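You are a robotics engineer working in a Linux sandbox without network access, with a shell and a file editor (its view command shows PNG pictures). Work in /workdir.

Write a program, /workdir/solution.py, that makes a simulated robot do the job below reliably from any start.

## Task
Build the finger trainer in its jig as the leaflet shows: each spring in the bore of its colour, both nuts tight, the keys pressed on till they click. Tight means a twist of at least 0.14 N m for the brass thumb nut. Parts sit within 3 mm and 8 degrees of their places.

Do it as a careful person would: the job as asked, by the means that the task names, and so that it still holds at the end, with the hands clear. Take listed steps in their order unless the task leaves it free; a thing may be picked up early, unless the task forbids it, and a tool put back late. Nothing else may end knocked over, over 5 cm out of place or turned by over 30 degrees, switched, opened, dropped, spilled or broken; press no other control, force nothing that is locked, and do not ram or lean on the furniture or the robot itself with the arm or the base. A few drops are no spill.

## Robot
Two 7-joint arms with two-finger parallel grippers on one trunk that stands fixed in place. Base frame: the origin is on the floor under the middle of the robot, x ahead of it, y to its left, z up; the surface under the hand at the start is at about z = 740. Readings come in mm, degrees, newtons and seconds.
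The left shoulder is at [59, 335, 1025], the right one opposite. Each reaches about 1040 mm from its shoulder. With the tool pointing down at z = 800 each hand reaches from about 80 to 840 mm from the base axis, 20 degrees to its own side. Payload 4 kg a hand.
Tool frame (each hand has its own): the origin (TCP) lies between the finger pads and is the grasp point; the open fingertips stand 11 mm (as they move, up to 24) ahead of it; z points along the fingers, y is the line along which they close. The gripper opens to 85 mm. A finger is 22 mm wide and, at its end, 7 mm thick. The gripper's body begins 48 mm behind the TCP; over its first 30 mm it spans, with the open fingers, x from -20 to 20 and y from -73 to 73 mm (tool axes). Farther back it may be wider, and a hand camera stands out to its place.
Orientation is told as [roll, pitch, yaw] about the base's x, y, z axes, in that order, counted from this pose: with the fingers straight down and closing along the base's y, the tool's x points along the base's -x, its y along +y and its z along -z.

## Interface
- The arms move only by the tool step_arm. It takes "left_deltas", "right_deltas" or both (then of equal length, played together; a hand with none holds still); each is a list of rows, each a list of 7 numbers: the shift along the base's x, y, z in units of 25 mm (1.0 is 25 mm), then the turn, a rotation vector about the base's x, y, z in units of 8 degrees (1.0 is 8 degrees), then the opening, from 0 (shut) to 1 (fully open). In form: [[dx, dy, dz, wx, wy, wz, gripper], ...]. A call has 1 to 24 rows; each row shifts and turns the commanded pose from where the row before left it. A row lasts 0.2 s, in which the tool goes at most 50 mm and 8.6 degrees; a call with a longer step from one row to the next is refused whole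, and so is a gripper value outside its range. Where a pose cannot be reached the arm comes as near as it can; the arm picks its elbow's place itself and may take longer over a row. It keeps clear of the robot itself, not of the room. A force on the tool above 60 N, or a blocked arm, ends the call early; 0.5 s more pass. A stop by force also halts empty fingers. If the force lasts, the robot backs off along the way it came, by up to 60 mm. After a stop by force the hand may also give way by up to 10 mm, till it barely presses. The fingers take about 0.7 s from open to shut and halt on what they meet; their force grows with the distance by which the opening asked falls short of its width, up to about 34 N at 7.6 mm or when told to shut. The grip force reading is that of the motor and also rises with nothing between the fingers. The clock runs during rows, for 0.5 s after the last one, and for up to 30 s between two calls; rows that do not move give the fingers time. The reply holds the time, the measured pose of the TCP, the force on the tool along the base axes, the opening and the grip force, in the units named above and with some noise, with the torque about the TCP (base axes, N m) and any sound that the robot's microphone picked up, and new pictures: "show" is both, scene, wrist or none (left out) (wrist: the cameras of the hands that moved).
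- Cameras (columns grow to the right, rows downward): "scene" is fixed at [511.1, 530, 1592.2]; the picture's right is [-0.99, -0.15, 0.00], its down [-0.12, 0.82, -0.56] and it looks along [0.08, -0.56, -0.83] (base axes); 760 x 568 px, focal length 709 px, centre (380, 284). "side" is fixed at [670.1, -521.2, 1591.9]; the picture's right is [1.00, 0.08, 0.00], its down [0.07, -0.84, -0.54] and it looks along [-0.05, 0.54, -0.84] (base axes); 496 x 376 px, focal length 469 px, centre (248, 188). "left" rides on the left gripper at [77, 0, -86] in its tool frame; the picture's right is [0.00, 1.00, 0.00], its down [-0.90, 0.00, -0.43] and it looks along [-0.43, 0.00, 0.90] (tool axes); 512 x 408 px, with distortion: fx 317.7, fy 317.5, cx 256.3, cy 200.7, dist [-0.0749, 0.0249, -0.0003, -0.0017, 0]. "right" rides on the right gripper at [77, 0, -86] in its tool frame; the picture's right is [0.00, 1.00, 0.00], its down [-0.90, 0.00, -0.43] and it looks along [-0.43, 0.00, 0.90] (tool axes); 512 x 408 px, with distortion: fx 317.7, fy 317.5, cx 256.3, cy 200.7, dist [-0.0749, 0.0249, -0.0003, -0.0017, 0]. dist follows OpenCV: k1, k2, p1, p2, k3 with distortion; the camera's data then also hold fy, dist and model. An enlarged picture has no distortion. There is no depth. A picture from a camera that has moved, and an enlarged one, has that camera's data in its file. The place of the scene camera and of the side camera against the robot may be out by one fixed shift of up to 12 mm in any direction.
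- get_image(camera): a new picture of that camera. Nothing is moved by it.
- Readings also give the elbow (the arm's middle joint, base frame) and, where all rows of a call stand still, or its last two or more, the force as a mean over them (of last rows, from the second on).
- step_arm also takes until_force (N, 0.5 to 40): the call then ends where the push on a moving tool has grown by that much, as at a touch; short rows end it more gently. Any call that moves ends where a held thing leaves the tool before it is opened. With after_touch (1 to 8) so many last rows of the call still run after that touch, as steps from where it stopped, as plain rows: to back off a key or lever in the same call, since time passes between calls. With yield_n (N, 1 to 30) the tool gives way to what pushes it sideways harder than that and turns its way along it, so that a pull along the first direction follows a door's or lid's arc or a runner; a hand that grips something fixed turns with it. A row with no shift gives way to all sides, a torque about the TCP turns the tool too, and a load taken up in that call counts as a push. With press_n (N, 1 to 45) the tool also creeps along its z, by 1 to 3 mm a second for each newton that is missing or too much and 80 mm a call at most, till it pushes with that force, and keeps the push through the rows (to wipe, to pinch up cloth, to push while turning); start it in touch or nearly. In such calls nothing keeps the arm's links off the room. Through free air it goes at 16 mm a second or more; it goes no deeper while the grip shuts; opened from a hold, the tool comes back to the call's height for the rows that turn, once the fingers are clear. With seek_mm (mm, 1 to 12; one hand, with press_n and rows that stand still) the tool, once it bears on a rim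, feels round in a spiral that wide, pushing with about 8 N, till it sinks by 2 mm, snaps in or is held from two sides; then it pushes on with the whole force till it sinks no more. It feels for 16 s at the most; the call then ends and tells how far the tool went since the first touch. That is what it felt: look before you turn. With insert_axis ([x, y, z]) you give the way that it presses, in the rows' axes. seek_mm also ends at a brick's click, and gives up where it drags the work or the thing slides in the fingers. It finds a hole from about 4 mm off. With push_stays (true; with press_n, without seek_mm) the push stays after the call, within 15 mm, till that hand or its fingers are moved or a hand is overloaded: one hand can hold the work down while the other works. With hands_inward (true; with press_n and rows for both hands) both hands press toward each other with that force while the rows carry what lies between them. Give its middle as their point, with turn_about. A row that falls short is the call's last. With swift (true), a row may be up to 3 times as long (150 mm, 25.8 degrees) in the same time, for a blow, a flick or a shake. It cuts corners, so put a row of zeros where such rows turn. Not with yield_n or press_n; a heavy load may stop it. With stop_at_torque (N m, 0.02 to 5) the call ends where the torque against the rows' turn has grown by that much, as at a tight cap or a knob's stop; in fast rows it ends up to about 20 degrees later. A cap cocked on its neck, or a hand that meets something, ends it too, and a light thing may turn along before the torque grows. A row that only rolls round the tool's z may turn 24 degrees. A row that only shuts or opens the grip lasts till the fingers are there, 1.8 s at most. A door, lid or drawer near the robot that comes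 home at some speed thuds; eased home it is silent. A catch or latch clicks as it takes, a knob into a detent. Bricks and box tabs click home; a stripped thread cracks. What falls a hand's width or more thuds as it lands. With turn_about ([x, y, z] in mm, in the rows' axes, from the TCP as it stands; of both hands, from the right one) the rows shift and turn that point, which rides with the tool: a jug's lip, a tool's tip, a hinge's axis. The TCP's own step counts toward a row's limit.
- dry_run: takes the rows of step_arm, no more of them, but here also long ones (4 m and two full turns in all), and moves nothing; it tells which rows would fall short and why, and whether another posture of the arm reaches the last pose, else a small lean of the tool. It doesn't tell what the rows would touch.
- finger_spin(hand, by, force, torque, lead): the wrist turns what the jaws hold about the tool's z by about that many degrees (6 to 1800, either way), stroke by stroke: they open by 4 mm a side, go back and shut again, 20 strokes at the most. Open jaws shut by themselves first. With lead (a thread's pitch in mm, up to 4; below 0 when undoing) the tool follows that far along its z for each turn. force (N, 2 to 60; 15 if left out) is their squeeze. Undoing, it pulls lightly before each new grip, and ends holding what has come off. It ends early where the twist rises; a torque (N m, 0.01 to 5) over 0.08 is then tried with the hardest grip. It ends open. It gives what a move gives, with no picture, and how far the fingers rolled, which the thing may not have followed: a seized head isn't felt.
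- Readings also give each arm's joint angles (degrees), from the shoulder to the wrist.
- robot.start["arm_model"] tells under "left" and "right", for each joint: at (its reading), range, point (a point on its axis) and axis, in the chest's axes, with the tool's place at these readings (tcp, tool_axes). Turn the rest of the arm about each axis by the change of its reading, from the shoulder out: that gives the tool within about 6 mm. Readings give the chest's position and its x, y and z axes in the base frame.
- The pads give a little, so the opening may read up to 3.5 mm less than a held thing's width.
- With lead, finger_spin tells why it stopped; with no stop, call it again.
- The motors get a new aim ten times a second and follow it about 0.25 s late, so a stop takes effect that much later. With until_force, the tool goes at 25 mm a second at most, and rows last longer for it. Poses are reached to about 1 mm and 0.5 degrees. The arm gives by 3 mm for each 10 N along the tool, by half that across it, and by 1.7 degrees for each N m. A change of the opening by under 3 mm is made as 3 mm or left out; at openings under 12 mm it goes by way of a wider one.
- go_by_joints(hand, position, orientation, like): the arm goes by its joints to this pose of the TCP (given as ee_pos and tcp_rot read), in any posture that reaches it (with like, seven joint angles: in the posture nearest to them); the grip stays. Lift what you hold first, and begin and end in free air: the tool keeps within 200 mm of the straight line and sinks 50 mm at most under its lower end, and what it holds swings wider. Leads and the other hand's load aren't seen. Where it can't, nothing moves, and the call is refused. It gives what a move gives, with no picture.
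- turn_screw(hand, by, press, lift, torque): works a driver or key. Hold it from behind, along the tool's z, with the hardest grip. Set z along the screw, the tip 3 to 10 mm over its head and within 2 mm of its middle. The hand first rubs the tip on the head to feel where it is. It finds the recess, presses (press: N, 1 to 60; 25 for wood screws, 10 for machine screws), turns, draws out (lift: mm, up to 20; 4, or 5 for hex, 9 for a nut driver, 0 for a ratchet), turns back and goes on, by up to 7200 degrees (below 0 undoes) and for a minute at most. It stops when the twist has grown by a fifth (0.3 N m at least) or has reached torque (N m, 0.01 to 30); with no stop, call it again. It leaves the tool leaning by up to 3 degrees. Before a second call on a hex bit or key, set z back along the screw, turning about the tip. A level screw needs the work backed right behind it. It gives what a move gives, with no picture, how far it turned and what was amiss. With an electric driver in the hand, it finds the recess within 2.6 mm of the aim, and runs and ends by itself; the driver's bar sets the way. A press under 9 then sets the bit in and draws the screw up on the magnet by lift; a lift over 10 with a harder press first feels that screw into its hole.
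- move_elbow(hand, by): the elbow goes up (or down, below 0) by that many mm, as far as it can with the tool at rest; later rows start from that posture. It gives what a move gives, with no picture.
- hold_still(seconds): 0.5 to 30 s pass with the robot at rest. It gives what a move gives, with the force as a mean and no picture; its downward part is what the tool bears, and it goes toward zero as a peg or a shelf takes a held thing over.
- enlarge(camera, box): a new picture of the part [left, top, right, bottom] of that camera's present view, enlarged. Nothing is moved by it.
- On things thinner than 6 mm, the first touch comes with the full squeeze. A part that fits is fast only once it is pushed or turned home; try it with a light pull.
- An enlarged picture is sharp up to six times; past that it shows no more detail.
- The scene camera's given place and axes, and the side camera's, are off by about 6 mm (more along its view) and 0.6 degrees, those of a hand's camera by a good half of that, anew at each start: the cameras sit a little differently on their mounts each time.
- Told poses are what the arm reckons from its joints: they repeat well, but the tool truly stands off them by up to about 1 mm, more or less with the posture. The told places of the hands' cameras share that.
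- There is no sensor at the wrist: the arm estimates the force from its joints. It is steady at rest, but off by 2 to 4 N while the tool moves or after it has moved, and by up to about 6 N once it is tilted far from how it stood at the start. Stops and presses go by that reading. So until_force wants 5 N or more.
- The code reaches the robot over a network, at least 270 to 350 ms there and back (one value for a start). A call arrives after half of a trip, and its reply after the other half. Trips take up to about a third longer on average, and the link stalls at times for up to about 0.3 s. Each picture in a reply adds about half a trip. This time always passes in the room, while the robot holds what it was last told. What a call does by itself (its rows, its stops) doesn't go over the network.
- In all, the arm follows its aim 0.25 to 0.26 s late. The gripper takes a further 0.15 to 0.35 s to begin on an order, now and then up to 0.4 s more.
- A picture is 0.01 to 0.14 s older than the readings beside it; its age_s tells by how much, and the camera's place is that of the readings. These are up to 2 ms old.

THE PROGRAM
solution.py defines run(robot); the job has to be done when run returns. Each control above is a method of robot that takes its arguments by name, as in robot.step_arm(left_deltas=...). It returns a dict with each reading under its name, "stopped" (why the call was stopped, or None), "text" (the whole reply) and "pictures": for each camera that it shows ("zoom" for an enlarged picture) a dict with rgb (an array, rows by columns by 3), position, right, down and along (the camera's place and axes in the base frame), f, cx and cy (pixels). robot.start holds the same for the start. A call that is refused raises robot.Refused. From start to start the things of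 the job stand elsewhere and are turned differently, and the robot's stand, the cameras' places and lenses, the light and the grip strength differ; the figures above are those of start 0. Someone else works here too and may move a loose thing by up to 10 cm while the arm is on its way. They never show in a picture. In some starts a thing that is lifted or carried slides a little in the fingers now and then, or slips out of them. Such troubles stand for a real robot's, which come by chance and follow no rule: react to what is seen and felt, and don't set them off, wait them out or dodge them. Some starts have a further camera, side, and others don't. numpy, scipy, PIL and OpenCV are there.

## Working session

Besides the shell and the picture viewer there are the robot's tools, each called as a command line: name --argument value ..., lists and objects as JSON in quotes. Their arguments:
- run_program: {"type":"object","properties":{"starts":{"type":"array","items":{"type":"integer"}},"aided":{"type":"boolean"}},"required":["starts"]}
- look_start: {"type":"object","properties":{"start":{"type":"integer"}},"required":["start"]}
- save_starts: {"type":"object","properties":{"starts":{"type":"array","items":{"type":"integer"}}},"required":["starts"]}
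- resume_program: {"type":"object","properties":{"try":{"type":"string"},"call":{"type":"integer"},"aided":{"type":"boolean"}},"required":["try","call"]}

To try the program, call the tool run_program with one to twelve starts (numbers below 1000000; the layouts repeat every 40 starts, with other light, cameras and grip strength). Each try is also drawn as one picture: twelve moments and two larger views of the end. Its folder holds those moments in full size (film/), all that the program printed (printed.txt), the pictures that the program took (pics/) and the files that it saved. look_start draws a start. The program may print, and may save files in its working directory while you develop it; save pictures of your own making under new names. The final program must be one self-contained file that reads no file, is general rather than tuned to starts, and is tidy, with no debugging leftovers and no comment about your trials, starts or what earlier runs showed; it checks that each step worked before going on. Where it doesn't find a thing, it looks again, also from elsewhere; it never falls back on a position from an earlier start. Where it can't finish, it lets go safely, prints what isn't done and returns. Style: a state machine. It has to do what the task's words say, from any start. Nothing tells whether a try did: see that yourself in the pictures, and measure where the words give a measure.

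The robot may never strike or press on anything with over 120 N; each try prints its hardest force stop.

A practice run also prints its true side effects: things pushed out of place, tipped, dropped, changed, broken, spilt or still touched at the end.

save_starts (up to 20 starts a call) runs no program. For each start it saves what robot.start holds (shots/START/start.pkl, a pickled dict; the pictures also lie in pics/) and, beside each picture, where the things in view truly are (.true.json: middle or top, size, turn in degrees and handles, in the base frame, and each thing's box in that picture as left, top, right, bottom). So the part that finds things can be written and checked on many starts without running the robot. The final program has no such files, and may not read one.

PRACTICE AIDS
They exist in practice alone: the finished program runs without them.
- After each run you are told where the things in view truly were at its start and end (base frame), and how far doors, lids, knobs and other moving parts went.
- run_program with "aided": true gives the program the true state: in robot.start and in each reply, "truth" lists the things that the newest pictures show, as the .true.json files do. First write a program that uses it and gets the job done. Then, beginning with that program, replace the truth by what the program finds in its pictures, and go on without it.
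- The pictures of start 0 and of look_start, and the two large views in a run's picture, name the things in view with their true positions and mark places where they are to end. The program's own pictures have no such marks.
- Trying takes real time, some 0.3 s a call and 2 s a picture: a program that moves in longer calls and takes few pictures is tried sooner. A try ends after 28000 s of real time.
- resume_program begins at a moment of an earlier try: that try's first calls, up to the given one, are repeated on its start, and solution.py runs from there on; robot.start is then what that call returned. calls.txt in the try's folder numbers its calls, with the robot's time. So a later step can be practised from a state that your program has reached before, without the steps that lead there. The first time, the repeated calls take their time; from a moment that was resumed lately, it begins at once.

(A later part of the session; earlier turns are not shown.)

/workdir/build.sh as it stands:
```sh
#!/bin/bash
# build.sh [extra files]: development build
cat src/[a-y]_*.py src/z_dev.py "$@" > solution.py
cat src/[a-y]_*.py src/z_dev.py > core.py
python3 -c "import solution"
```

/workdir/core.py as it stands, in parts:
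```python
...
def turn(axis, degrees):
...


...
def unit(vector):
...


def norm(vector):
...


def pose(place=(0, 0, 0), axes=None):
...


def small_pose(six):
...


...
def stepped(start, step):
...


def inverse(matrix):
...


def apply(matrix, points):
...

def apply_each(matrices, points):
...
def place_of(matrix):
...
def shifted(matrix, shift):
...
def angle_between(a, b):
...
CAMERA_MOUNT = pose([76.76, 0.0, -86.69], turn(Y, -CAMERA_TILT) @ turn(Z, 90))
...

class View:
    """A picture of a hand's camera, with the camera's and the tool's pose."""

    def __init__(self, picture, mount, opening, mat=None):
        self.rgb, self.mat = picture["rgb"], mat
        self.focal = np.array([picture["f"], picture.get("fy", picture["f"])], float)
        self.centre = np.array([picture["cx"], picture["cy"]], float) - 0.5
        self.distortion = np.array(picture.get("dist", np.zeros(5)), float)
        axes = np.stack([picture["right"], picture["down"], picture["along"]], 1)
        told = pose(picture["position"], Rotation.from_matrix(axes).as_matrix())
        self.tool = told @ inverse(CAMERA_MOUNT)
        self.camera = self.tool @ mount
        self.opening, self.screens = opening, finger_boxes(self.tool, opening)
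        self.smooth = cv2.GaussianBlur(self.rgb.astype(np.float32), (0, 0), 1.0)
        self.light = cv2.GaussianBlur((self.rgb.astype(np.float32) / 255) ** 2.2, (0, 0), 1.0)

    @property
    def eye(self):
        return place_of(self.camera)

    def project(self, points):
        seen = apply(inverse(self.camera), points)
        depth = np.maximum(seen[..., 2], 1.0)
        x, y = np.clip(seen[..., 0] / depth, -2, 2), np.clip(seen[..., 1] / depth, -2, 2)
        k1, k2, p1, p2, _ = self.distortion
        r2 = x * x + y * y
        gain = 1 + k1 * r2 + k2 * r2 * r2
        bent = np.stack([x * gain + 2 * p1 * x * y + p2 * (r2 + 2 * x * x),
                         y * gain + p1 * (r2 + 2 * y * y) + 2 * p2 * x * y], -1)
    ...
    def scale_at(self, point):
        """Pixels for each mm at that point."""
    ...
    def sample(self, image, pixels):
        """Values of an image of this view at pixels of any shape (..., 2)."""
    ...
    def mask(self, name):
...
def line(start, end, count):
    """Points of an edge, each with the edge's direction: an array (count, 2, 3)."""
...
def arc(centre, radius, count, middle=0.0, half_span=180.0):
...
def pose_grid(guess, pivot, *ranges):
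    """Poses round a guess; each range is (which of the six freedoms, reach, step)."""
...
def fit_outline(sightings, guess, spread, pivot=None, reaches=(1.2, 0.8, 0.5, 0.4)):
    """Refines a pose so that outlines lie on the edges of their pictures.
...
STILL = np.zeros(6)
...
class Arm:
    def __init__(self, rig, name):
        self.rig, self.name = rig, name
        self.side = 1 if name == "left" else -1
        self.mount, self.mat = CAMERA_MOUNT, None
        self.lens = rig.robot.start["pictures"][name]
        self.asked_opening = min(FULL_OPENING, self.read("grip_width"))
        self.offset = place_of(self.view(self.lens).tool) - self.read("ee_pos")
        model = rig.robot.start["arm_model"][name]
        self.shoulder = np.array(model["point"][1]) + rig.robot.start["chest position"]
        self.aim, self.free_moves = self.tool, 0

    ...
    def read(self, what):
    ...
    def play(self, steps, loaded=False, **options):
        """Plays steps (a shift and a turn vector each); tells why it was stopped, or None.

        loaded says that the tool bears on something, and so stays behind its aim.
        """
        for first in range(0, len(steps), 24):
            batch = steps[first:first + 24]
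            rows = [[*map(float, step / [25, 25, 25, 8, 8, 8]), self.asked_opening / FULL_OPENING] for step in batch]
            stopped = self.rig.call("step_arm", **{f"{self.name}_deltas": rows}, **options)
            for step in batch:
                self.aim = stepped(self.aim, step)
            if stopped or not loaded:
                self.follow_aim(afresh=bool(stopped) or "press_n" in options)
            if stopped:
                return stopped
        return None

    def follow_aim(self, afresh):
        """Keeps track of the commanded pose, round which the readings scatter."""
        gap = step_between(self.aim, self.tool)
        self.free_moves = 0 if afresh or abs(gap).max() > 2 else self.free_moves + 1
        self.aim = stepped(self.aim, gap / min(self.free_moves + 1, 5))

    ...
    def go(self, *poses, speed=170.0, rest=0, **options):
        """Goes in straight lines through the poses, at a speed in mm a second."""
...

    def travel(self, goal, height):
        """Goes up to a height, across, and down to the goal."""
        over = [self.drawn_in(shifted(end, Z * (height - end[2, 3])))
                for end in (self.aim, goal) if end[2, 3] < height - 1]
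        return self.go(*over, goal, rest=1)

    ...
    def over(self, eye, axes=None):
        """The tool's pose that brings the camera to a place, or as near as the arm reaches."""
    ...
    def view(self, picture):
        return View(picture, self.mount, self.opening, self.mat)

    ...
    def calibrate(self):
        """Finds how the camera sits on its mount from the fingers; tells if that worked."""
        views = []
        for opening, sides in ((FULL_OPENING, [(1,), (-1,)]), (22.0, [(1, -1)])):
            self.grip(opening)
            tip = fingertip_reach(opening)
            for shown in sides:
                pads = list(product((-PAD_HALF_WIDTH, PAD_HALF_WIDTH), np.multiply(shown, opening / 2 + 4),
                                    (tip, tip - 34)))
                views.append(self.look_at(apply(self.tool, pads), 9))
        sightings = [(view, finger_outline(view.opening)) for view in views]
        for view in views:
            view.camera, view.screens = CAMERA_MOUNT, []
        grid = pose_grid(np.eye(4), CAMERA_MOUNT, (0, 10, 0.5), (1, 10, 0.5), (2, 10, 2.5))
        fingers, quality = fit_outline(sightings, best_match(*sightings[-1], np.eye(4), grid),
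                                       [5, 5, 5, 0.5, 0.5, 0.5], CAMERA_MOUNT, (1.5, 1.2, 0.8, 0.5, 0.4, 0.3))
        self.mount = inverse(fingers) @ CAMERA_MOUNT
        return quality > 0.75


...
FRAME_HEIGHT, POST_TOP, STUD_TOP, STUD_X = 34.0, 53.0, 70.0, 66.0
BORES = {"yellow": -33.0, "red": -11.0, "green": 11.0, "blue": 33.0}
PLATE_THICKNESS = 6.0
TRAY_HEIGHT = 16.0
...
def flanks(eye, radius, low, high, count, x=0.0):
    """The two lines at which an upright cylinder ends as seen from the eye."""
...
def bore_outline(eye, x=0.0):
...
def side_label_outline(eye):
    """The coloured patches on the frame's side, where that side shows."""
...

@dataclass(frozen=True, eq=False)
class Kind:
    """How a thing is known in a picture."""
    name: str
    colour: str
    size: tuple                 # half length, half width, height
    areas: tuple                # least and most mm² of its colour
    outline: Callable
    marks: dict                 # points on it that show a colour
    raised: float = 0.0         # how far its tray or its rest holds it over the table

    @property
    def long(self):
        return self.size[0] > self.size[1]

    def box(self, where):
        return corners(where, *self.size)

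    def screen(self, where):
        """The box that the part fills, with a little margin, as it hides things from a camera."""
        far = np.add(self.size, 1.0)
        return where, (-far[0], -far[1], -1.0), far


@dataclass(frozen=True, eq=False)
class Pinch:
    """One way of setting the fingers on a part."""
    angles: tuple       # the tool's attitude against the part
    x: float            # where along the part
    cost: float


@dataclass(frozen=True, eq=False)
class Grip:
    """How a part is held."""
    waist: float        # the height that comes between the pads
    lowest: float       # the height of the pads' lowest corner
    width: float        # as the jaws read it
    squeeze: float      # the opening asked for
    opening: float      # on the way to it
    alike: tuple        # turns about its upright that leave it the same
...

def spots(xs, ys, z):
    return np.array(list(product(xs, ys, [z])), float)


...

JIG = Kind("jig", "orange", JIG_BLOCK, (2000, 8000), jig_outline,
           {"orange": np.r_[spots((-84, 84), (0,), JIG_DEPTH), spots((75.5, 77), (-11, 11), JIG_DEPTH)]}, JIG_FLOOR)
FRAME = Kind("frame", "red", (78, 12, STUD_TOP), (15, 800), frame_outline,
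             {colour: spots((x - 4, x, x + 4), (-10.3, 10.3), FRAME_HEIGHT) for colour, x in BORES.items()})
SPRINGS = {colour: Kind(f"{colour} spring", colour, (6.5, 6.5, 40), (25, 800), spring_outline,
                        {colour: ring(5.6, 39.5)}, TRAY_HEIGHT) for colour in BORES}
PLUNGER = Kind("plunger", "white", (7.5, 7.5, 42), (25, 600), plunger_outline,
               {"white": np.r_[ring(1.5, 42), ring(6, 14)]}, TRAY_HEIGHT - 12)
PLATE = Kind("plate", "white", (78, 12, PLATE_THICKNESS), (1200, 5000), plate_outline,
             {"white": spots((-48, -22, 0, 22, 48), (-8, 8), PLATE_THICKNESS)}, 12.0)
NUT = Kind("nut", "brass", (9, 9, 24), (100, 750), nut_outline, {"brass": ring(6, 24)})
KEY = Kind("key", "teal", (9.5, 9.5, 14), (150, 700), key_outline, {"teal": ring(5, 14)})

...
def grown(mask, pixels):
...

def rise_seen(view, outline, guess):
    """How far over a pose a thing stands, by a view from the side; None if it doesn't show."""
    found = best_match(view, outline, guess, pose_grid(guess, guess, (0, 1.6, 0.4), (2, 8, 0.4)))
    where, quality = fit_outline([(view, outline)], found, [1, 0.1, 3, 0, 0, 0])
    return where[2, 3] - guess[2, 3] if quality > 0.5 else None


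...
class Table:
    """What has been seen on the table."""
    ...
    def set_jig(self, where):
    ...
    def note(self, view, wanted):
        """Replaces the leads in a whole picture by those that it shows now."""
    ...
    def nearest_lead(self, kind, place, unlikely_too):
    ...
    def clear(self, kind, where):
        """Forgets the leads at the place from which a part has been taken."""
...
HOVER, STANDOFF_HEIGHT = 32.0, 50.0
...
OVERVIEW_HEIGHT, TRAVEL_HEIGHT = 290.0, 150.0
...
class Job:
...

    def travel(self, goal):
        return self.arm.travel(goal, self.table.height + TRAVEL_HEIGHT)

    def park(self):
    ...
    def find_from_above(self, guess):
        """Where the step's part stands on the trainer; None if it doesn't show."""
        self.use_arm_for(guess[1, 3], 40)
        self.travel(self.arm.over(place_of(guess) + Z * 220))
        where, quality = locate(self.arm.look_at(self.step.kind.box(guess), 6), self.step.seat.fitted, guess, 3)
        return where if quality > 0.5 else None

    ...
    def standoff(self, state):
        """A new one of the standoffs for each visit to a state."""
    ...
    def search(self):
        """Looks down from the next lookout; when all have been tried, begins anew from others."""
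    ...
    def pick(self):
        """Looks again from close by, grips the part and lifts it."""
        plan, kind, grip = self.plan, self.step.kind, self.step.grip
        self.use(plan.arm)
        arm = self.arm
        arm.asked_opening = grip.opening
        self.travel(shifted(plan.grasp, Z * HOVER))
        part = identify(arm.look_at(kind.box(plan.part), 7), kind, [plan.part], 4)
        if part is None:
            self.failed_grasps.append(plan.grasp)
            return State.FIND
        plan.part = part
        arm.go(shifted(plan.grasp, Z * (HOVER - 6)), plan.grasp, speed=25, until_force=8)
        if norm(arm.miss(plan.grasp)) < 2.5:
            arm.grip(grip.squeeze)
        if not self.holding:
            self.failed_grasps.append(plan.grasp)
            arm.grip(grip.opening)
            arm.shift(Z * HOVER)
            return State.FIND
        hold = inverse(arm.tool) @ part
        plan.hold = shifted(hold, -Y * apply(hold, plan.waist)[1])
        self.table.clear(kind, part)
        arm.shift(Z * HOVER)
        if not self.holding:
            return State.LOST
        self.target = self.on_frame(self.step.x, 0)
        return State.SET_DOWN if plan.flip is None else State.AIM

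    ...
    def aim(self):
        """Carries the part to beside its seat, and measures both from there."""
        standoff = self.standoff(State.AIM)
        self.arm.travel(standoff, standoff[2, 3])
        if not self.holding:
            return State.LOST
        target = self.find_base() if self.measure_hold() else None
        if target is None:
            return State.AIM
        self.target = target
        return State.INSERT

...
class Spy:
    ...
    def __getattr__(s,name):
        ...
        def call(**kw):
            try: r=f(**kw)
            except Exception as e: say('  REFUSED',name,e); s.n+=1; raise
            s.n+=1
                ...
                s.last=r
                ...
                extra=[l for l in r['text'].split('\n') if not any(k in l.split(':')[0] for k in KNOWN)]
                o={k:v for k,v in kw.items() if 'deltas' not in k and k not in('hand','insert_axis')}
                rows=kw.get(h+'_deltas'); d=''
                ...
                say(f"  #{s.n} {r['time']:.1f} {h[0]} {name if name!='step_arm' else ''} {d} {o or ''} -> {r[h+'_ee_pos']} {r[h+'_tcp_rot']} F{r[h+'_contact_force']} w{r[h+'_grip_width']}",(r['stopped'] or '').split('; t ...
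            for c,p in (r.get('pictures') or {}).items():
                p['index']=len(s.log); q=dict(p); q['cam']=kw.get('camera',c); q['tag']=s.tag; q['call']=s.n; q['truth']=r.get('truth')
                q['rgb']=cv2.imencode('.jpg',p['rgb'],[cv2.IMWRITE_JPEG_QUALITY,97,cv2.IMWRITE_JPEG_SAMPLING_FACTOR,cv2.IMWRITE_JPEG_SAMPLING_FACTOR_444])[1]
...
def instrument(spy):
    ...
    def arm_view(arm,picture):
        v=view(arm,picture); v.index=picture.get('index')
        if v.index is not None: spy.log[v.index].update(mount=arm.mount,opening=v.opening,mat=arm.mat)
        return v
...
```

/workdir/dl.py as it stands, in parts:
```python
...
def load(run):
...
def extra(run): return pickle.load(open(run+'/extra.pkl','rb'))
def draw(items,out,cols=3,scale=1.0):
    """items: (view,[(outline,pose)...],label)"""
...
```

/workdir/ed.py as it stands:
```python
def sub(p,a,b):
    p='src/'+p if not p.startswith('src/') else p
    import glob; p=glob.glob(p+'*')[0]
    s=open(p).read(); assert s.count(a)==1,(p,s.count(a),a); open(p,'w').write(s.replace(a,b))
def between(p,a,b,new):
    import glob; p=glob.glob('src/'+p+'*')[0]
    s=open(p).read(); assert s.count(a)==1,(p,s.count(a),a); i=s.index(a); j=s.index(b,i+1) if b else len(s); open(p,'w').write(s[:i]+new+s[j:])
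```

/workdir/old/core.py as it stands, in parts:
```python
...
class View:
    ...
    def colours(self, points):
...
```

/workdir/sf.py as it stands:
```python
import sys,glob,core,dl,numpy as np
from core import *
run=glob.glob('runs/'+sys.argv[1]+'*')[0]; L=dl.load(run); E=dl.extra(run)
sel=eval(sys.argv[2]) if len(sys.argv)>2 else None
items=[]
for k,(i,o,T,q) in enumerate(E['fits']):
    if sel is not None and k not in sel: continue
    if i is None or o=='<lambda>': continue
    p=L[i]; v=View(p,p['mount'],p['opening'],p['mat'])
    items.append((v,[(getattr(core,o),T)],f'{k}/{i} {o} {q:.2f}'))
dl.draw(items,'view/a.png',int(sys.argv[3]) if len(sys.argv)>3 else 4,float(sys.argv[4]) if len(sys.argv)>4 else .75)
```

```bash
cd /workdir && python3 - <<'E'
import glob,re
for run in sorted(glob.glob('runs/01[578]_*')):
    Ls=open(run+'/trace.txt').read().split('\n'); out=[]; cur=None
    for i,l in enumerate(Ls):
        m=re.match(r'(\w+) \[(.*)\] call (\d+)',l)
        if m: st=m.group(1); cur=[w for w in ('plunger','key','nut','plate','spring','frame') if w in m.group(2)]; cur=cur[0] if cur else ''
        if l.startswith('  #') and st=='PICK' and re.search(r'1x \[0. 0. 0.\]',l): out.append(cur[:3]+l.split(' w')[-1].split()[0])
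        if 'left the tool' in l: out.append('SLIP')
    print(run[5:],*out)
E
python3 tr.py 017_start8 176 200 | grep -B12 -A3 "left the tool" | cut -c1-200; python3 tr.py 017_start8 0 999 | grep -B8 -A1 "left the tool" | cut -c1-200;  python3 tr.py 018_start11 208 232 | cut -c1-200
```

```text
015_start0 fra16.0 spr12.7 spr12.7 spr12.7 spr12.7 plu7.6 plu7.6 plu7.6 plu7.6 pla24.9
015_start1 fra16.0 spr13.1 spr13.1 spr13.1 spr13.1 plu7.9 plu7.9 plu7.9 plu7.9 pla24.5
017_start2 fra16.0 spr13.2 spr13.2 spr13.2 spr12.7 plu8.0 plu8.0 plu8.0 plu8.0 pla37.2 pla24.4 nut17.6 nut18.8 key18.8 key18.8 key18.8 key18.8
017_start3 fra15.9 spr13.2 spr13.2 spr13.2 spr13.2 plu8.1 plu8.1 plu8.1 plu8.1 pla24.0 nut18.9 nut18.9 key18.9 key18.9 key18.9 key18.9
017_start5 fra15.9 spr13.3 spr13.3 spr13.3 spr13.3 plu8.1 plu8.1 plu8.1 plu8.1 plu0.0 plu24.1
017_start6 fra16.0 spr13.2 spr13.2 spr13.2 spr13.2 plu8.0
017_start7 fra16.0 spr12.8 spr12.8 spr12.8 spr12.8 plu7.6 plu7.6 plu7.6 plu7.6 pla23.9 nut17.6 nut18.7 key18.7 key18.7 key18.7 key18.7
017_start8 fra16.1 spr13.3 spr13.3 spr13.3 spr13.3 plu8.1 plu8.1 plu8.1 SLIP plu8.1 plu0.0 plu23.9
018_start10 fra15.9 spr13.3 spr13.3 spr13.3 spr13.3 plu8.1 plu8.1 plu8.1 plu8.1 pla24.8 nut18.9
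018_start11 fra15.9 spr13.3 spr13.3 SLIP spr12.8 spr13.3 spr13.3 plu8.1 plu8.1 plu8.1 plu8.1 pla24.4 nut18.3 nut18.3 key18.8 key18.8 key18.8 key18.8
018_start13 fra15.9 spr12.8
018_start14 fra15.9
018_start18 fra16.0 spr13.2 spr13.2 spr13.2 spr13.2 plu8.0 plu8.0 plu8.0 plu8.0 pla24.0 nut17.6 nut17.6 key18.8 key18.8 key18.8 key32.0 key32.0 key32.0 key32.0 key32.0 key32.0 key32.0 key31.6 key18.8
018_start9 fra16.0 spr13.2 spr13.2 spr13.2 spr13.2 plu8.1 plu8.1 plu8.1 plu8.1 pla24.4 nut18.8 nut17.6 key18.8 key18.8 key18.8 key18.8
PICK [put a plunger on the red spring] call 150 t=221
 #151 223.7 l 6x [ -1.5 -75.3 -104.1] -> [620.9, 279.4, 828.2] [0, 17.8, 90] F[-0.5, 0.9, -0.2] w24.4
 fit49 pic54 plunger [622. 273.74 744.63] yaw 90.0 q0.88 marks 1.00
 #153 226.6 l 8x [ 0.1 -0. -32. ] {uf 8} -> [621.4, 279.3, 795.5] [0, 17.8, 90.1] F[-0.6, 1.5, -0.8] w24.4
 #154 228.3 l 1x [0. 0. 0.] -> [621.6, 279.3, 796] [0, 17.8, 90.1] F[-0.4, 1.5, -0.4] w8.1
 #155 229.7 l 3x [ 0. 0. 32.] -> [621.9, 280, 829.1] [-0.1, 17.8, 90] F[-1.2, 0.9, -1] w8.1
 TRUTH [([625, 325, 765], -94, 0), ([622, 275, 798], -94, 0), ([701, -12, 807], -95, 0), ([701, -34, 807], -95, 0)]
AIM [put a plunger on the red spring] call 155 t=230
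 #156 232.9 l 12x [ 78.4 -255.9 71.6] -> [699.5, 23.8, 899.3] [0.1, 17.8, 90.1] F[-1.5, 0.8, -0.4] w0.0 stop r 12 (left hand): the held thing left the tool heard: thud
 TRUTH [([625, 325, 765], -94, 0), ([684, 118, 756], 153, 98), ([701, -12, 807], -95, 0), ([701, -34, 807], -95, 0)]
FIND [put on the guide plate] call 208 t=311
 #209 313.2 r 3x [ 5. -42.7 0.1] -> [744.1, -180.4, 928.2] [0, 18, -90] F[-0.6, 0.6, 0.7] w22.0
 fit59 pic70 plate [ 797.94 -125.4 752.65] yaw 87.6 q1.00
 fit60 pic70 plate [ 797.95 -125.39 752.61] yaw 87.6 q1.00 marks 1.00
 fit61 pic70 plate [ 800.36 -124.79 740.77] yaw 87.9 q0.46
 fit62 pic70 plate [ 800.38 -125.11 740.82] yaw 87.9 q0.46 marks 1.00
 plan right [-92.36 -18. 9. ] flip 0 stretch 695 cpu 1.1
PICK [put on the guide plate] call 211 t=313
 #212 317.5 r 7x [ 51.6 48.6 -122.5] -> [795.5, -131.5, 805.8] [9.4, 17.8, -89.5] F[-1.1, 1.4, 0.1] w36.8
 fit63 pic71 plate [ 797.98 -125.49 753.06] yaw -92.3 q0.97
 fit64 pic71 plate [ 797.97 -125.48 753.13] yaw -92.3 q0.97 marks 1.00
 #214 320.7 r 8x [ -0. -0.1 -31.4] {uf 8} -> [795.1, -131.3, 775] [9.4, 17.9, -89.5] F[-0.6, 0.8, -0.3] w36.8
 #215 322.4 r 1x [0. 0. 0.] -> [795.3, -131.4, 775.5] [9.5, 17.9, -89.5] F[-0.6, 0.8, 0.4] w24.4
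 #216 323.8 r 3x [ 0. 0. 32.] -> [795, -131.6, 807.1] [9.4, 17.8, -89.5] F[-0.1, 0.5, -0.6] w24.4
 TRUTH [([798, -125, 787], -92, 0)]
AIM [put on the guide plate] call 216 t=324
 #217 326.1 r 7x [-54.6 74.7 94.2] -> [740.3, -56.5, 901.2] [9.6, 18, -87.3] F[0.1, 2.4, 1.4] w24.4
 fit65 pic72 plate [743.22 -50.43 878.61] yaw -90.2 lean [-0.2 0.1] q0.82
 hold change [-0.38 -0.09 0.6 ] [ 0.01 -0.17 -0.04]
 fit66 pic73 filled_frame [700.31 -0.43 751.01] yaw -90.3 q0.73
 TRUTH [([743, -50, 880], -90, 3)]
INSERT [put on the guide plate] call 219 t=326
 #220 328.7 r 3x [-42.8 50.3 -24.2] -> [698.3, -7, 877.8] [9.8, 17.8, -87.4] F[-0.2, -0.2, -0.5] w24.4
 #221 330.1 r 3x [ -0.1 0.1 -22.2] -> [697.6, -6.5, 855.4] [9.7, 17.9, -87.3] F[-0.2, 0.7, -0.2] w24.4
 #222 333.2 r 11x [ 0. 0. -30.4] {uf 7} -> [697.9, -6.1, 827.4] [9.7, 18, -87.3] F[-1.6, 0.3, 5.1] w24.4
 held at [-0.23 0.29 53.38]
 TRUTH [([701, 1, 806], -90, 3)]
RELEASE [put on the guide plate] call 222 t=333
 #223 335.1 r 1x [0. 0. 0.] -> [697.7, -6.1, 827.2] [9.6, 18, -87.3] F[0, 1.2, 0.8] w34.8
 #224 337.5 r 8x [ 42. -50.2 74.7] -> [739.5, -56.6, 898.2] [9.4, 18.1, -87.9] F[0.2, 1.4, 0.3] w34.8
CHECK [put on the guide plate] call 224 t=338
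 fit67 pic74 plate_edge [700.94 0.32 803.93] yaw -90.0 q0.92 marks 0.90
 TRUTH [([701, 1, 806], -90, 0)]
NEXT_STEP [put on the guide plate] call 225 t=338
FIND [put on the nut at the square end] call 225 t=338
 #226 340.7 r 9x [-126.5 -205.4 30.6] -> [613, -262.2, 929.4] [-0.2, 18.2, -90] F[-0.9, 0.6, 1.3] w34.8
 fit68 pic76 nut [ 615.04 -182.38 740.63] yaw 0.0 q0.91 marks 1.00
 plan right [-90. -24. 0.] flip 0 stretch 557 cpu 0.1
PICK [put on the nut at the square end] call 228 t=341
 #229 344.1 r 7x [ 2.6 71.8 -121.6] -> [615.5, -190.1, 807.4] [0, 23.9, -89.9] F[-0.4, 0.5, 1] w31.9
 fit69 pic77 nut [ 614.97 -182.59 740.65] yaw -90.0 q0.87 marks 1.00
 #231 347.1 r 8x [ -0.1 -0.3 -31.9] {uf 8} -> [616, -190.1, 775.4] [0, 23.9, -89.9] F[-0.9, 0.4, 0.6] w31.9
 #232 348.5 r 1x [0. 0. 0.] -> [616.3, -190, 775.8] [0.1, 23.8, -89.9] F[-0.8, 0.4, 0.8] w18.3
```

```bash
cd /workdir && python3 - <<'E'
from ed import *
sub('b','''    def __init__(self, picture, mount, opening, mat=None):''','''    def __init__(self, picture, mount, opening, mat=None, told_mount=CAMERA_MOUNT):''')
sub('b','''        axes = np.stack([picture["right"], picture["down"], picture["along"]], 1)
        told = pose(picture["position"], Rotation.from_matrix(axes).as_matrix())
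        self.tool = told @ inverse(CAMERA_MOUNT)
''','''        self.tool = told_camera(picture) @ inverse(told_mount)
''')
sub('b','''class View:
''','''def told_camera(picture):
    axes = np.stack([picture["right"], picture["down"], picture["along"]], 1)
    return pose(picture["position"], Rotation.from_matrix(axes).as_matrix())


class View:
''')
sub('c','''        self.mount, self.mat = CAMERA_MOUNT, None
        self.lens = rig.robot.start["pictures"][name]
''','''        self.lens, self.mat = rig.robot.start["pictures"][name], None
        self.offset = np.zeros(3)       # from the told TCP to the one that goes with the pictures
        self.mount = self.told_mount = inverse(self.tool) @ told_camera(self.lens)
''')
sub('c','''        self.offset = place_of(self.view(self.lens).tool) - self.read("ee_pos")
''','')
sub('c','''            for step in batch:
                self.aim = stepped(self.aim, step)
''','''            for step in batch:
                self.aim = stepped(self.aim, step)
            if "show" in options:
                self.agree_with_camera()
''')
sub('c','''    def follow_aim(self, afresh):''','''    def agree_with_camera(self):
        """Takes up the small gap between the told places of the tool and of its camera."""
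        told = told_camera(self.rig.readings["pictures"][self.name]) @ inverse(self.told_mount)
        gap = place_of(told) - place_of(self.tool)
        self.offset, self.aim = self.offset + gap, shifted(self.aim, gap)

    def follow_aim(self, afresh):''')
sub('c','''    def travel(self, goal, height):''','''    def travel(self, goal, height, **options):''')
sub('c','''        return self.go(*over, goal, rest=1)''','''        return self.go(*over, goal, rest=1, **options)''')
sub('c','''        return View(picture, self.mount, self.opening, self.mat)''','''        return View(picture, self.mount, self.opening, self.mat, self.told_mount)''')
sub('c','''            view.camera, view.screens = CAMERA_MOUNT, []
        grid = pose_grid(np.eye(4), CAMERA_MOUNT, (0, 10, 0.5), (1, 10, 0.5), (2, 10, 2.5))''','''            view.camera, view.screens = self.told_mount, []
        grid = pose_grid(np.eye(4), self.told_mount, (0, 10, 0.5), (1, 10, 0.5), (2, 15, 2.5))''')
sub('c','''[5, 5, 5, 0.5, 0.5, 0.5], CAMERA_MOUNT, (1.5''','''[5, 5, 5, 0.5, 0.5, 0.5], self.told_mount, (1.5''')
sub('c','''inverse(fingers) @ CAMERA_MOUNT''','''inverse(fingers) @ self.told_mount''')
sub('g','''    def travel(self, goal):
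        return self.arm.travel(goal, self.table.height + TRAVEL_HEIGHT)
''','''    def travel(self, goal, **options):
        return self.arm.travel(goal, self.table.height + TRAVEL_HEIGHT, **options)

    def hover(self, goal):
        """Travels to a pose from which something is to be measured finely."""
        return self.travel(goal, show="wrist")
''')
sub('g','''        self.travel(self.arm.over(place_of(guess) + Z * 220))''','''        self.hover(self.arm.over(place_of(guess) + Z * 220))''')
sub('g','''        self.travel(shifted(plan.grasp, Z * HOVER))
        part =''','''        self.hover(shifted(plan.grasp, Z * HOVER))
        part =''')
sub('g','''self.arm.travel(standoff, standoff[2, 3])''','''self.arm.travel(standoff, standoff[2, 3], show="wrist")''')
sub('z','''mount=arm.mount,opening''','''mount=arm.mount,told=arm.told_mount,opening''')
sub('z',"""            for c,p in (r.get('pictures') or {}).items():""","""            for c,p in (r.get('pictures') or {}).items():
                if name=='step_arm': continue""")
sub('z',"k not in('hand','insert_axis')","k not in('hand','insert_axis','show')")
E
cat >> dl.py <<'E'
def mkview(p):
    from core import View,CAMERA_MOUNT
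    if p['rgb'].ndim!=3: p=dict(p,rgb=cv2.imdecode(p['rgb'],1))
    return View(p,p['mount'],p['opening'],p['mat'],p.get('told',CAMERA_MOUNT))
def drops(pat='018_*'):
    for run in sorted(glob.glob('runs/'+pat)):
        L=pickle.load(open(run+'/log.pkl','rb'))
        for name,t,idx,jig,work in extra(run).get('drops',[]):
            V=[mkview(L[i]) for i in idx]
            V[0].mat=V[1].mat
            yield f"{run[9:]}/{idx[0]}",name,t,V,jig,work
E
sed -i "s/v=View(p,p\['mount'\],p\['opening'\],p\['mat'\])/v=dl.mkview(p)/" sf.py; ./build.sh
cat > t16.py <<'E'
import dl,sys
items=[]
for tag,name,t,V,jig,work in dl.drops():
    if name.split()[-1] in sys.argv[1].split(','):
        for k in eval(sys.argv[2]): items.append((V[k],[],f"{tag} t{t['tilt']} z{t['centre'][2]:.0f}"))
dl.draw(items,'view/a.png',int(sys.argv[3]),float(sys.argv[4]))
E
python3 t16.py key,nut "(1,2)" 8 0.48
```

```text
(no output)
```

View /workdir/view/a.png

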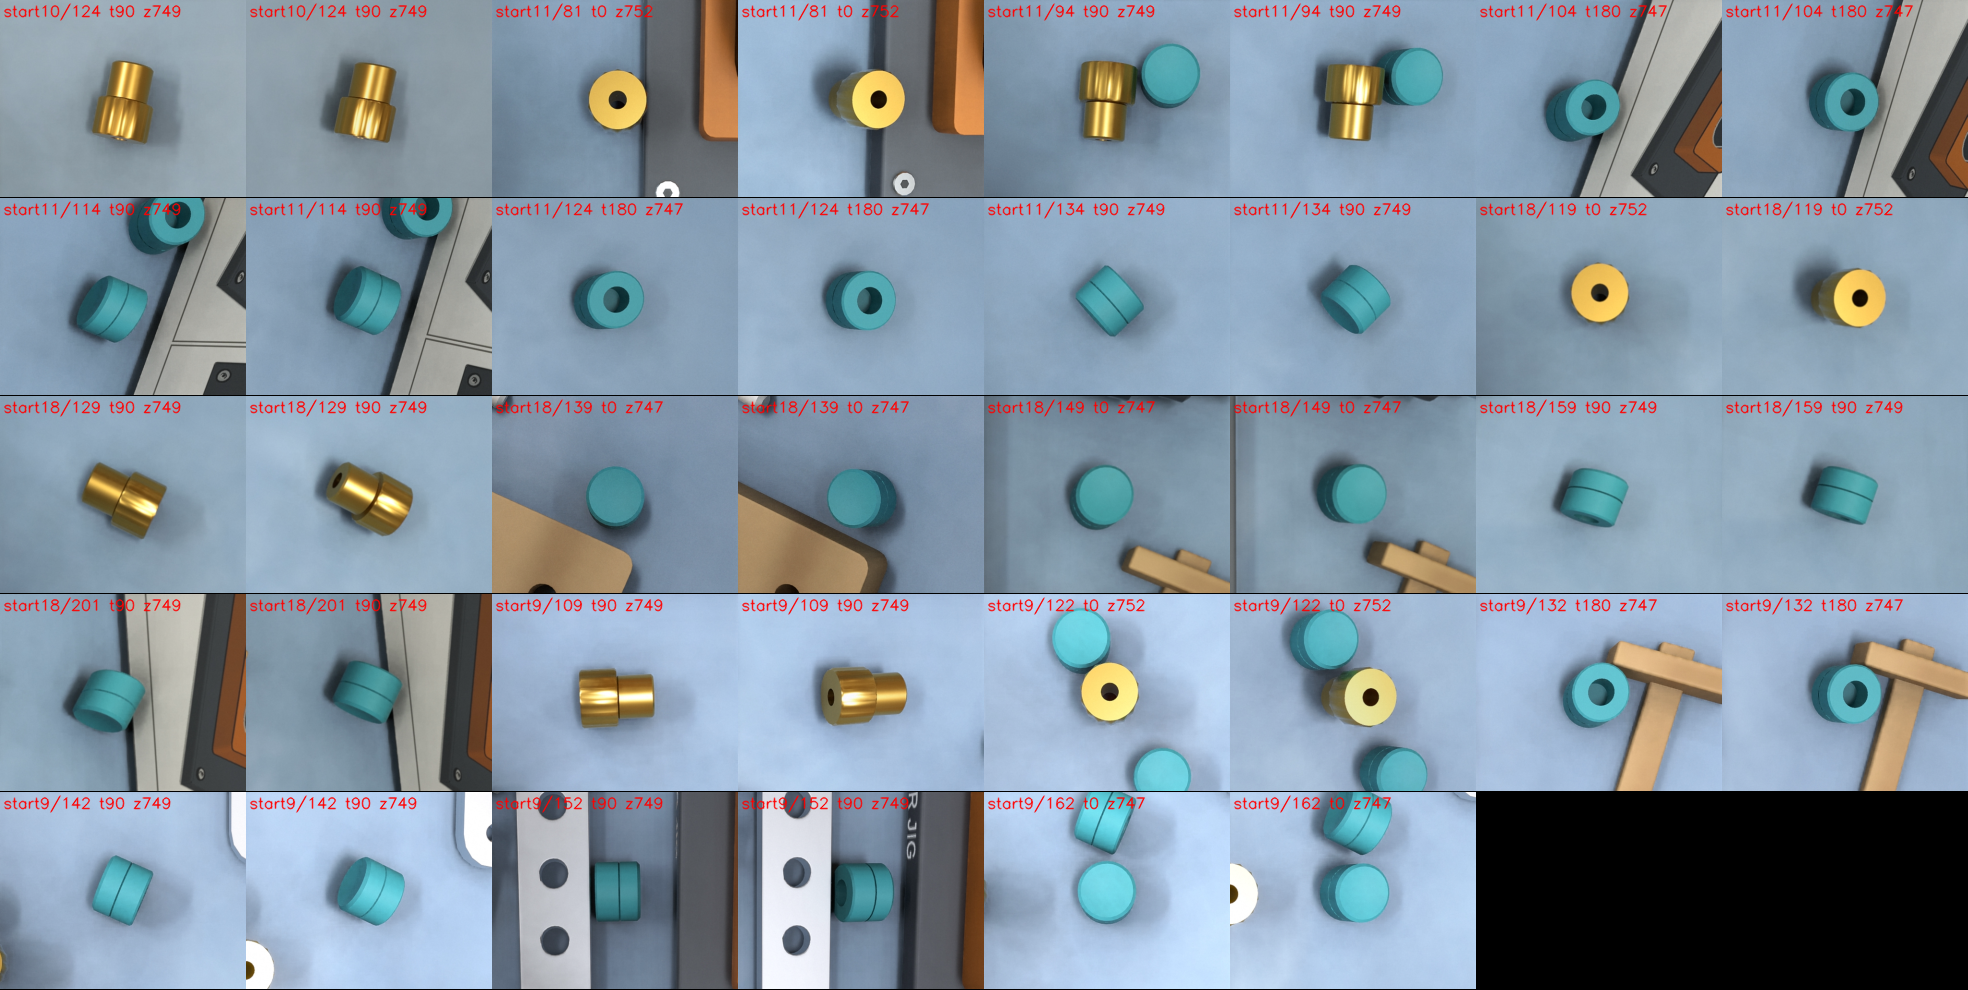

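```bash
cd /workdir && python3 t16.py spring,plunger,plate,frame "(2,)" 7 0.54
```

```text
(no output)
```

View /workdir/view/a.png

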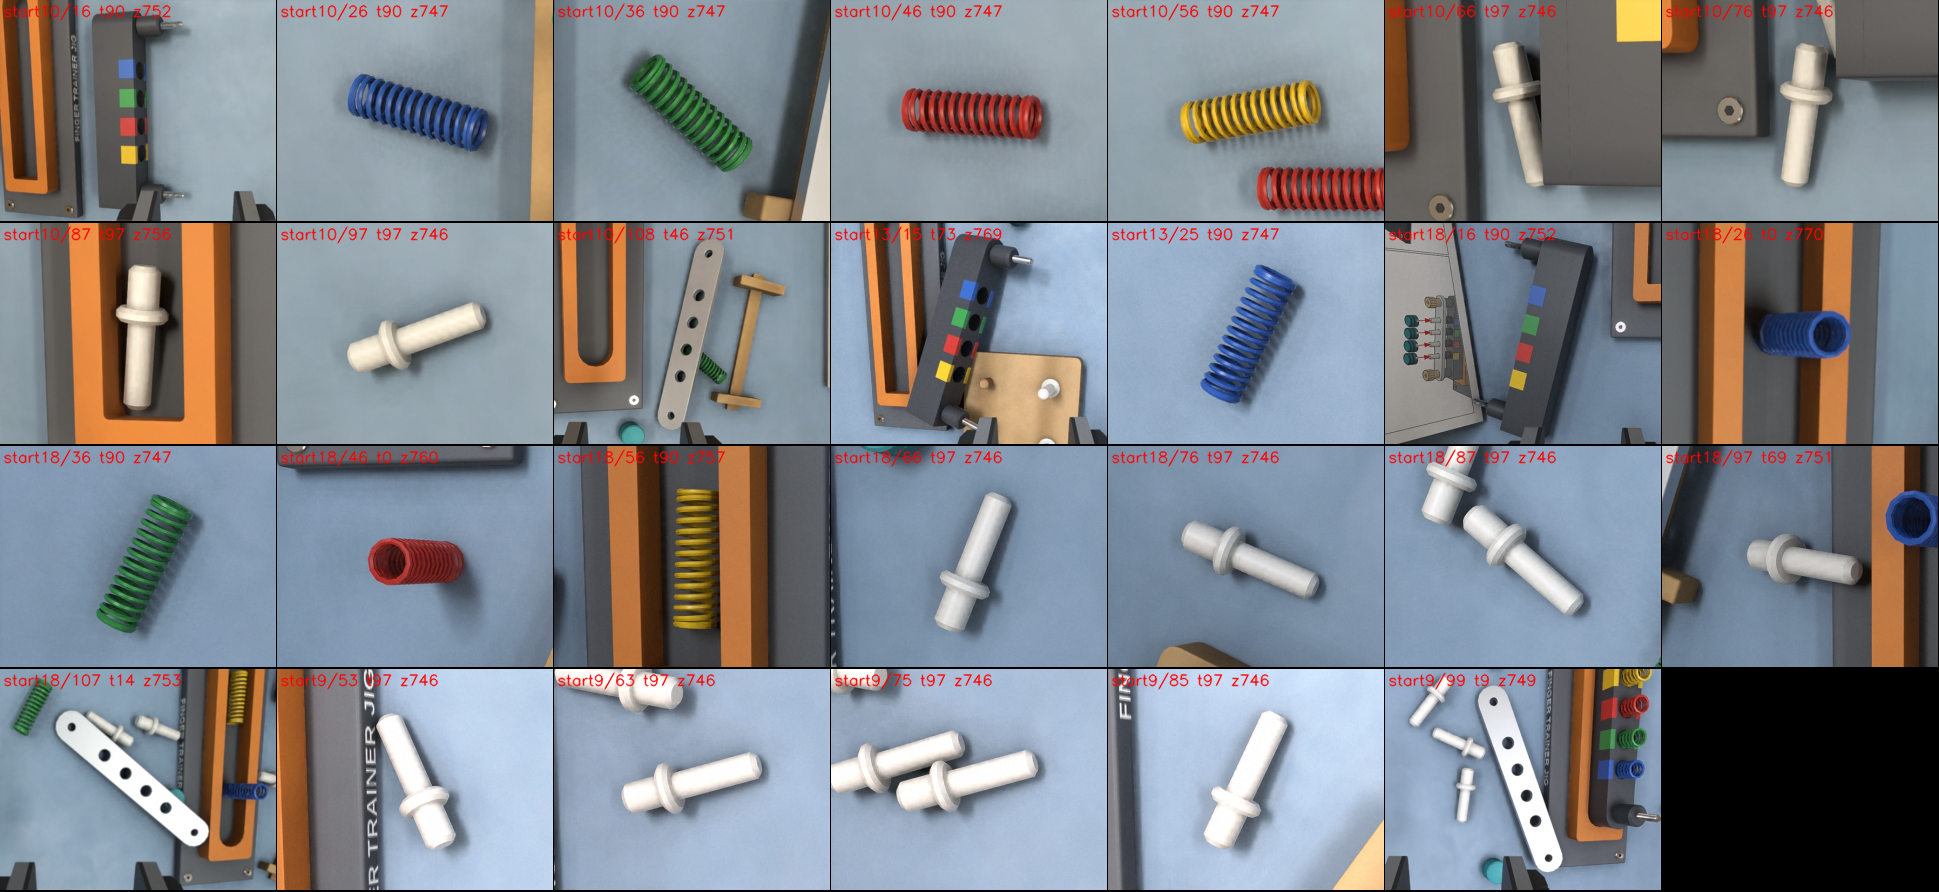

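```bash
cd /workdir && python3 - <<'E'
from ed import *
open('src/d_shapes.py','a').write('''

@dataclass(frozen=True, eq=False)
class Body:
    """A part's shape as it is known whichever way it lies."""
    outline: Callable
    skin: dict      # for each colour, points with the way they face (zero: every way)
    boxes: tuple    # that it fills, each by two opposite corners


def facing(points, way=(0, 0, 0)):
    return np.stack([points, np.tile(way, (len(points), 1))], 1)


def spots(xs, ys, z):
    return np.array(list(product(xs, ys, np.atleast_1d(z))), float)


def ring(radius, z, count=12):
    return arc((0, 0, z), radius, count)[:, 0]


def turned_body(colour, *profile):
    """A round part, from its radii and heights from foot to top."""
    radii, heights = np.array(profile, float).T
    barrels = [(r, z, z2) for (r, z), (r2, z2) in zip(profile, profile[1:]) if r == r2]

    def outline(eye):
        edges = [arc((0, 0, z), r, int(2.5 * r) + 8) for r, z in profile]
        for r, low, high in barrels:
            edges += flanks(eye, r, low + 0.5, high - 0.5, int((high - low) / 2) + 1)
        edges = np.concatenate(edges)
        rays = edges[:, :1] + unit(eye - edges[:, :1]) * np.arange(0.5, 45, 0.5)[:, None]
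        inside = np.hypot(rays[..., 0], rays[..., 1]) < np.interp(rays[..., 2], heights, radii, 0, 0) - 0.1
        return [edges[~inside.any(1)]]

    skin = np.concatenate([ring(r - 0.3, z, 8) for r, low, high in barrels for z in (low, high)])
    return Body(outline, {colour: facing(skin)}, tuple(((-r, -r, low - 1), (r, r, high + 1)) for r, low, high in barrels))


def tipped_frame_outline(eye):
    near, way = 12.1 * np.sign(eye[1]), unit(eye - FRAME_HEIGHT * Z)
    edges = []
    for x in (STUD_X, -STUD_X):
        edges += flanks(eye, 8.0, FRAME_HEIGHT + 6, POST_TOP - 2, 4, x) + flanks(eye, 2.45, POST_TOP + 5, STUD_TOP, 4, x)
    if way[2] > 0.2:
        edges += [edge for x in BORES.values() for edge in bore_outline(eye, x)]
    if abs(way[1]) > 0.2:
        edges += [*side_label_outline(eye), line((-76, near, 0), (64, near, 0), 20), line((-78, near, 1), (-78, near, 33), 6)]
    if abs(way[1]) > 0.2 and way[2] < 0.2:
        edges.append(line((-52, near, FRAME_HEIGHT), (52, near, FRAME_HEIGHT), 16))
    return edges


def label_skin(x):
    xs = (x - 6, x + 6)
    return np.concatenate([facing(spots(xs, (-11.5, 11.5), FRAME_HEIGHT), Z),
                           *(facing(spots(xs, (side * 12.2,), (23, 33)), side * Y) for side in (1, -1))])


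FRAME_BODY = Body(tipped_frame_outline, {colour: label_skin(x) for colour, x in BORES.items()},
                  (((-78, -12, 0), (78, 12, FRAME_HEIGHT)),
                   *(((x - r, -r, 0), (x + r, r, top)) for x in (STUD_X, -STUD_X) for r, top in ((8, POST_TOP), (2.5, STUD_TOP)))))
PLATE_BODY = Body(plate_outline,
                  {"white": facing(np.r_[spots(np.linspace(-66, 66, 9), (-11.5, 11.5), 6), spots((-77, 77), (0,), 6)])},
                  (((-78, -12, 0), (78, 12, PLATE_THICKNESS)),))
SPRING_PROFILE = ((4.85, 0), (6.35, 0), (6.35, 40), (4.85, 40))
PLUNGER_PROFILE = ((3, 0), (4.5, 1.5), (4.5, 12), (7.45, 13.2), (7.45, 14.8), (4, 16), (4, 40.5), (2.5, 42))
NUT_PROFILE = ((2.8, 0), (7, 0), (7, 12), (9, 12), (9, 24), (2.8, 24))
KEY_PROFILE = ((4, 0), (9.5, 0), (9.5, 8), (9.5, 13), (8.5, 14))
''')
between('e','def spots(','JIG = Kind','')
sub('e','''    raised: float = 0.0         # how far its tray or its rest holds it over the table
''','''    raised: float = 0.0         # how far its tray or its rest holds it over the table
    body: Body | None = None
''')
sub('e','''for colour, x in BORES.items()})
SPRINGS''','''for colour, x in BORES.items()},
             0.0, FRAME_BODY)
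SPRINGS''')
sub('e','''{colour: ring(5.6, 39.5)}, TRAY_HEIGHT) for colour in BORES}''','''{colour: ring(5.6, 39.5)}, TRAY_HEIGHT, turned_body(colour, *SPRING_PROFILE))
           for colour in BORES}''')
sub('e','''ring(6, 14)]}, TRAY_HEIGHT - 12)''','''ring(6, 16)]}, TRAY_HEIGHT - 12, turned_body("white", *PLUNGER_PROFILE))''')
sub('e','''PLATE_THICKNESS)}, 12.0)''','''PLATE_THICKNESS)}, 12.0, PLATE_BODY)''')
sub('e','''{"brass": ring(6, 24)})''','''{"brass": ring(6, 24)},
           0.0, turned_body("brass", *NUT_PROFILE))''')
sub('e','''{"teal": ring(5, 14)})''','''{"teal": ring(5, 14)},
           0.0, turned_body("teal", *KEY_PROFILE))''')
sub('e','''    def box(self, where):''','''    @property
    def middle(self):
        return Z * self.size[2] / 2

    def box(self, where):''')
sub('e','''def rise_seen(''','''def colour_miss(views, body):
    """A measure, for many poses at once, of how many mm a body's skin lies off its colours."""
    distances = {}
    for view, colour in product(views, body.skin):
        gap = max(1, int(view.focal[0] / 300))
        distances[view, colour] = cv2.distanceTransform(
            grown(~grown(view.mask(colour), gap), gap).astype(np.uint8), cv2.DIST_L2, 3)

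    def miss(poses):
        total, count = 30.0, 1.0
        for (view, colour), distance in distances.items():
            points = apply_each(poses, body.skin[colour][:, 0])
            ways = np.einsum("cij,nj->cni", poses[:, :3, :3], body.skin[colour][:, 1])
            shown = (ways * unit(view.eye - points)).sum(-1) >= 0.2 * (ways * ways).sum(-1)
            off = view.sample(distance, view.project(points)) / view.scale_at(points.mean((0, 1)))
            total, count = total + (shown * 8 * np.log1p(off / 8)).sum(1), count + shown.sum(1)
        return total / count

    return miss


def refit(views, kind, guess, reaches=(2.0, 1.5, 1.0, 0.7, 0.5, 0.4)):
    """Fits a part's outline with all its freedoms; gives its pose and how well it fits."""
    return fit_outline([(view, kind.body.outline) for view in views], guess, [2, 2, 2, 6, 6, 6 * kind.long],
                       guess @ pose(kind.middle), reaches)


def any_pose(views, kind, lead):
    """The pose of a part that may lie anyhow near a lead, from views from several sides, and how well it fits."""
    miss, middle = colour_miss(views, kind.body), np.concatenate(list(kind.body.skin.values()))[:, 0].mean(0)
    if kind.long:
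        turns = [lead[:3, :3] @ turn(X, roll) for roll in ((0, 60, -60, 100, -100) if kind is FRAME else (0, 30, -30))]
    else:
        turns = [np.eye(3), turn(X, 180)] + [turn(Z, yaw) @ turn(X, tilt) for yaw in range(0, 360, 30)
                                             for tilt in (50, 90, 130)]
    poses = np.array([pose(place_of(lead) + Z * height, axes) @ pose(-middle) for axes in turns for height in (5, 45)])
    sizes = np.r_[1, 1, 1, 3, [np.degrees(1 / max(kind.size))] * 2]
    for step in np.repeat([6, 4, 2.5, 1.5, 0.8], 5):
        moves = [pose(middle) @ small_pose(step * sizes * way) @ pose(-middle)
                 for way in np.r_[[STILL], np.eye(6), -np.eye(6)]]
        tries = poses[:, None] @ np.array(moves)
        misses = miss(tries.reshape(-1, 4, 4)).reshape(len(poses), -1)
        poses = tries[np.arange(len(poses)), misses.argmin(1)]
    hopefuls = []
    for where in poses[np.argsort(misses.min(1))]:
        if len(hopefuls) < 8 and all(angle_between(where[:3, 2], other[:3, 2]) > 20
                                     or norm(apply(where, middle) - apply(other, middle)) > 5 for other in hopefuls):
            hopefuls.append(where)
    fits = [refit(views, kind, where) for where in hopefuls]
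    return max(((where, quality - miss(where[None])[0] / 5) for where, quality in fits), key=lambda fit: fit[1])


def rise_seen(''')
E
./build.sh; cat > t17.py <<'E'
import dl,sys,time,core
from core import *
K={k.name:k for k in (FRAME,PLATE,PLUNGER,NUT,KEY,*SPRINGS.values())}
items=[]; Q=[]; f0=core.fit_outline
def f(*a,**k):
    r=f0(*a,**k); Q.append(round(r[1],2)); return r
core.fit_outline=f
for tag,name,t,V,jig,work in dl.drops():
    if name.split()[-1] not in sys.argv[1].split(','): continue
    kind=K[name]; tb=Table(); tb.set_jig(jig); tb.note(V[0],{kind}); c=np.array(t['centre'],float); lead=tb.nearest_lead(kind,c,True)
    if lead is None or norm((place_of(lead.where)-c)[:2])>40: print(tag,name,'NO LEAD',t['tilt']); L=pose([*c[:2],740],turn(Z,t['yaw'])); lk=''
    else: L=lead.where; lk='' if lead.likely else 'unlikely'
    t0=time.time(); Q.clear(); T,q=any_pose(V[1:],kind,L)
    print(tag,name,lk,f"lead off {norm((place_of(L)-c)[:2]):.0f} err",(apply(T,kind.middle)-c).round(1),f"tilt {angle_between(T[:3,2],Z):.0f}/{t['tilt']} q{q:.2f}",sorted(Q)[::-1][:4],f"{time.time()-t0:.1f}s")
    items.append((V[int(sys.argv[4]) if len(sys.argv)>4 else 2],[(kind.body.outline,T)],f'{tag} {q:.2f}'))
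dl.draw(items,'view/a.png',int(sys.argv[2]),float(sys.argv[3]))
E
python3 t17.py key,nut 5 0.75
```

```text
start10/124 nut  lead off 2 err [ 1.  -0.6 -0.3] tilt 90/90 q0.60 [0.71, 0.69, 0.48, 0.42] 1.1s
start11/81 nut unlikely lead off 1 err [0.7 0.9 1.1] tilt 6/0 q0.57 [0.68, 0.3] 0.8s
start11/94 nut  lead off 1 err [ 0.  -0.7  1. ] tilt 89/90 q0.55 [0.65, 0.51, 0.39, 0.37] 1.1s
start11/104 key  lead off 1 err [ 0.2 -0.6  0.6] tilt 179/180 q0.60 [0.66, 0.56, 0.43, 0.32] 1.1s
start11/114 key  lead off 2 err [-0.5 -0.8  1.5] tilt 90/90 q0.60 [0.66, 0.41, 0.4, 0.4] 1.1s
start11/124 key  lead off 1 err [-0.6 -0.7  1.6] tilt 180/180 q0.74 [0.8, 0.59, 0.35, 0.33] 1.1s
start11/134 key  lead off 1 err [ 0.2 -0.6  1.1] tilt 90/90 q0.68 [0.75, 0.59, 0.54, 0.49] 1.0s
start18/119 nut  lead off 2 err [0.6 1.5 1. ] tilt 5/0 q0.52 [0.63, 0.63, 0.29] 0.8s
start18/129 nut  lead off 1 err [0.  0.7 0.5] tilt 90/90 q0.58 [0.7, 0.48, 0.37, 0.36] 1.1s
start18/139 key  lead off 0 err [0.5 0.5 0.3] tilt 0/0 q0.82 [0.89, 0.63, 0.35, 0.34] 1.1s
start18/149 key  lead off 1 err [-0.   0.7  1. ] tilt 1/0 q0.71 [0.77, 0.58, 0.32, 0.32] 1.1s
start18/159 key  lead off 2 err [0.7 1.  0.5] tilt 85/90 q0.61 [0.67, 0.61, 0.58, 0.56] 1.0s
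start18/201 key  lead off 2 err [0.6 1.  1.1] tilt 83/90 q0.48 [0.54, 0.42, 0.39, 0.36] 1.0s
start9/109 nut  lead off 0 err [ 1.2 -0.2  1.3] tilt 90/90 q0.61 [0.71, 0.41, 0.35, 0.35] 1.0s
start9/122 nut  lead off 2 err [1.6 0.3 1.3] tilt 3/0 q0.56 [0.66, 0.28] 0.8s
start9/132 key  lead off 1 err [0.3 0.2 1. ] tilt 179/180 q0.67 [0.74, 0.59, 0.29, 0.28] 1.1s
start9/142 key  lead off 1 err [0.6 0.3 1.3] tilt 92/90 q0.63 [0.69, 0.66, 0.43, 0.43] 1.1s
start9/152 key  lead off 1 err [0.9 0.4 1.6] tilt 86/90 q0.57 [0.63, 0.53, 0.47, 0.43] 1.1s
start9/162 key  lead off 1 err [ 0.7 -0.1  1.7] tilt 0/0 q0.87 [0.93, 0.7, 0.36, 0.35] 1.1s
```

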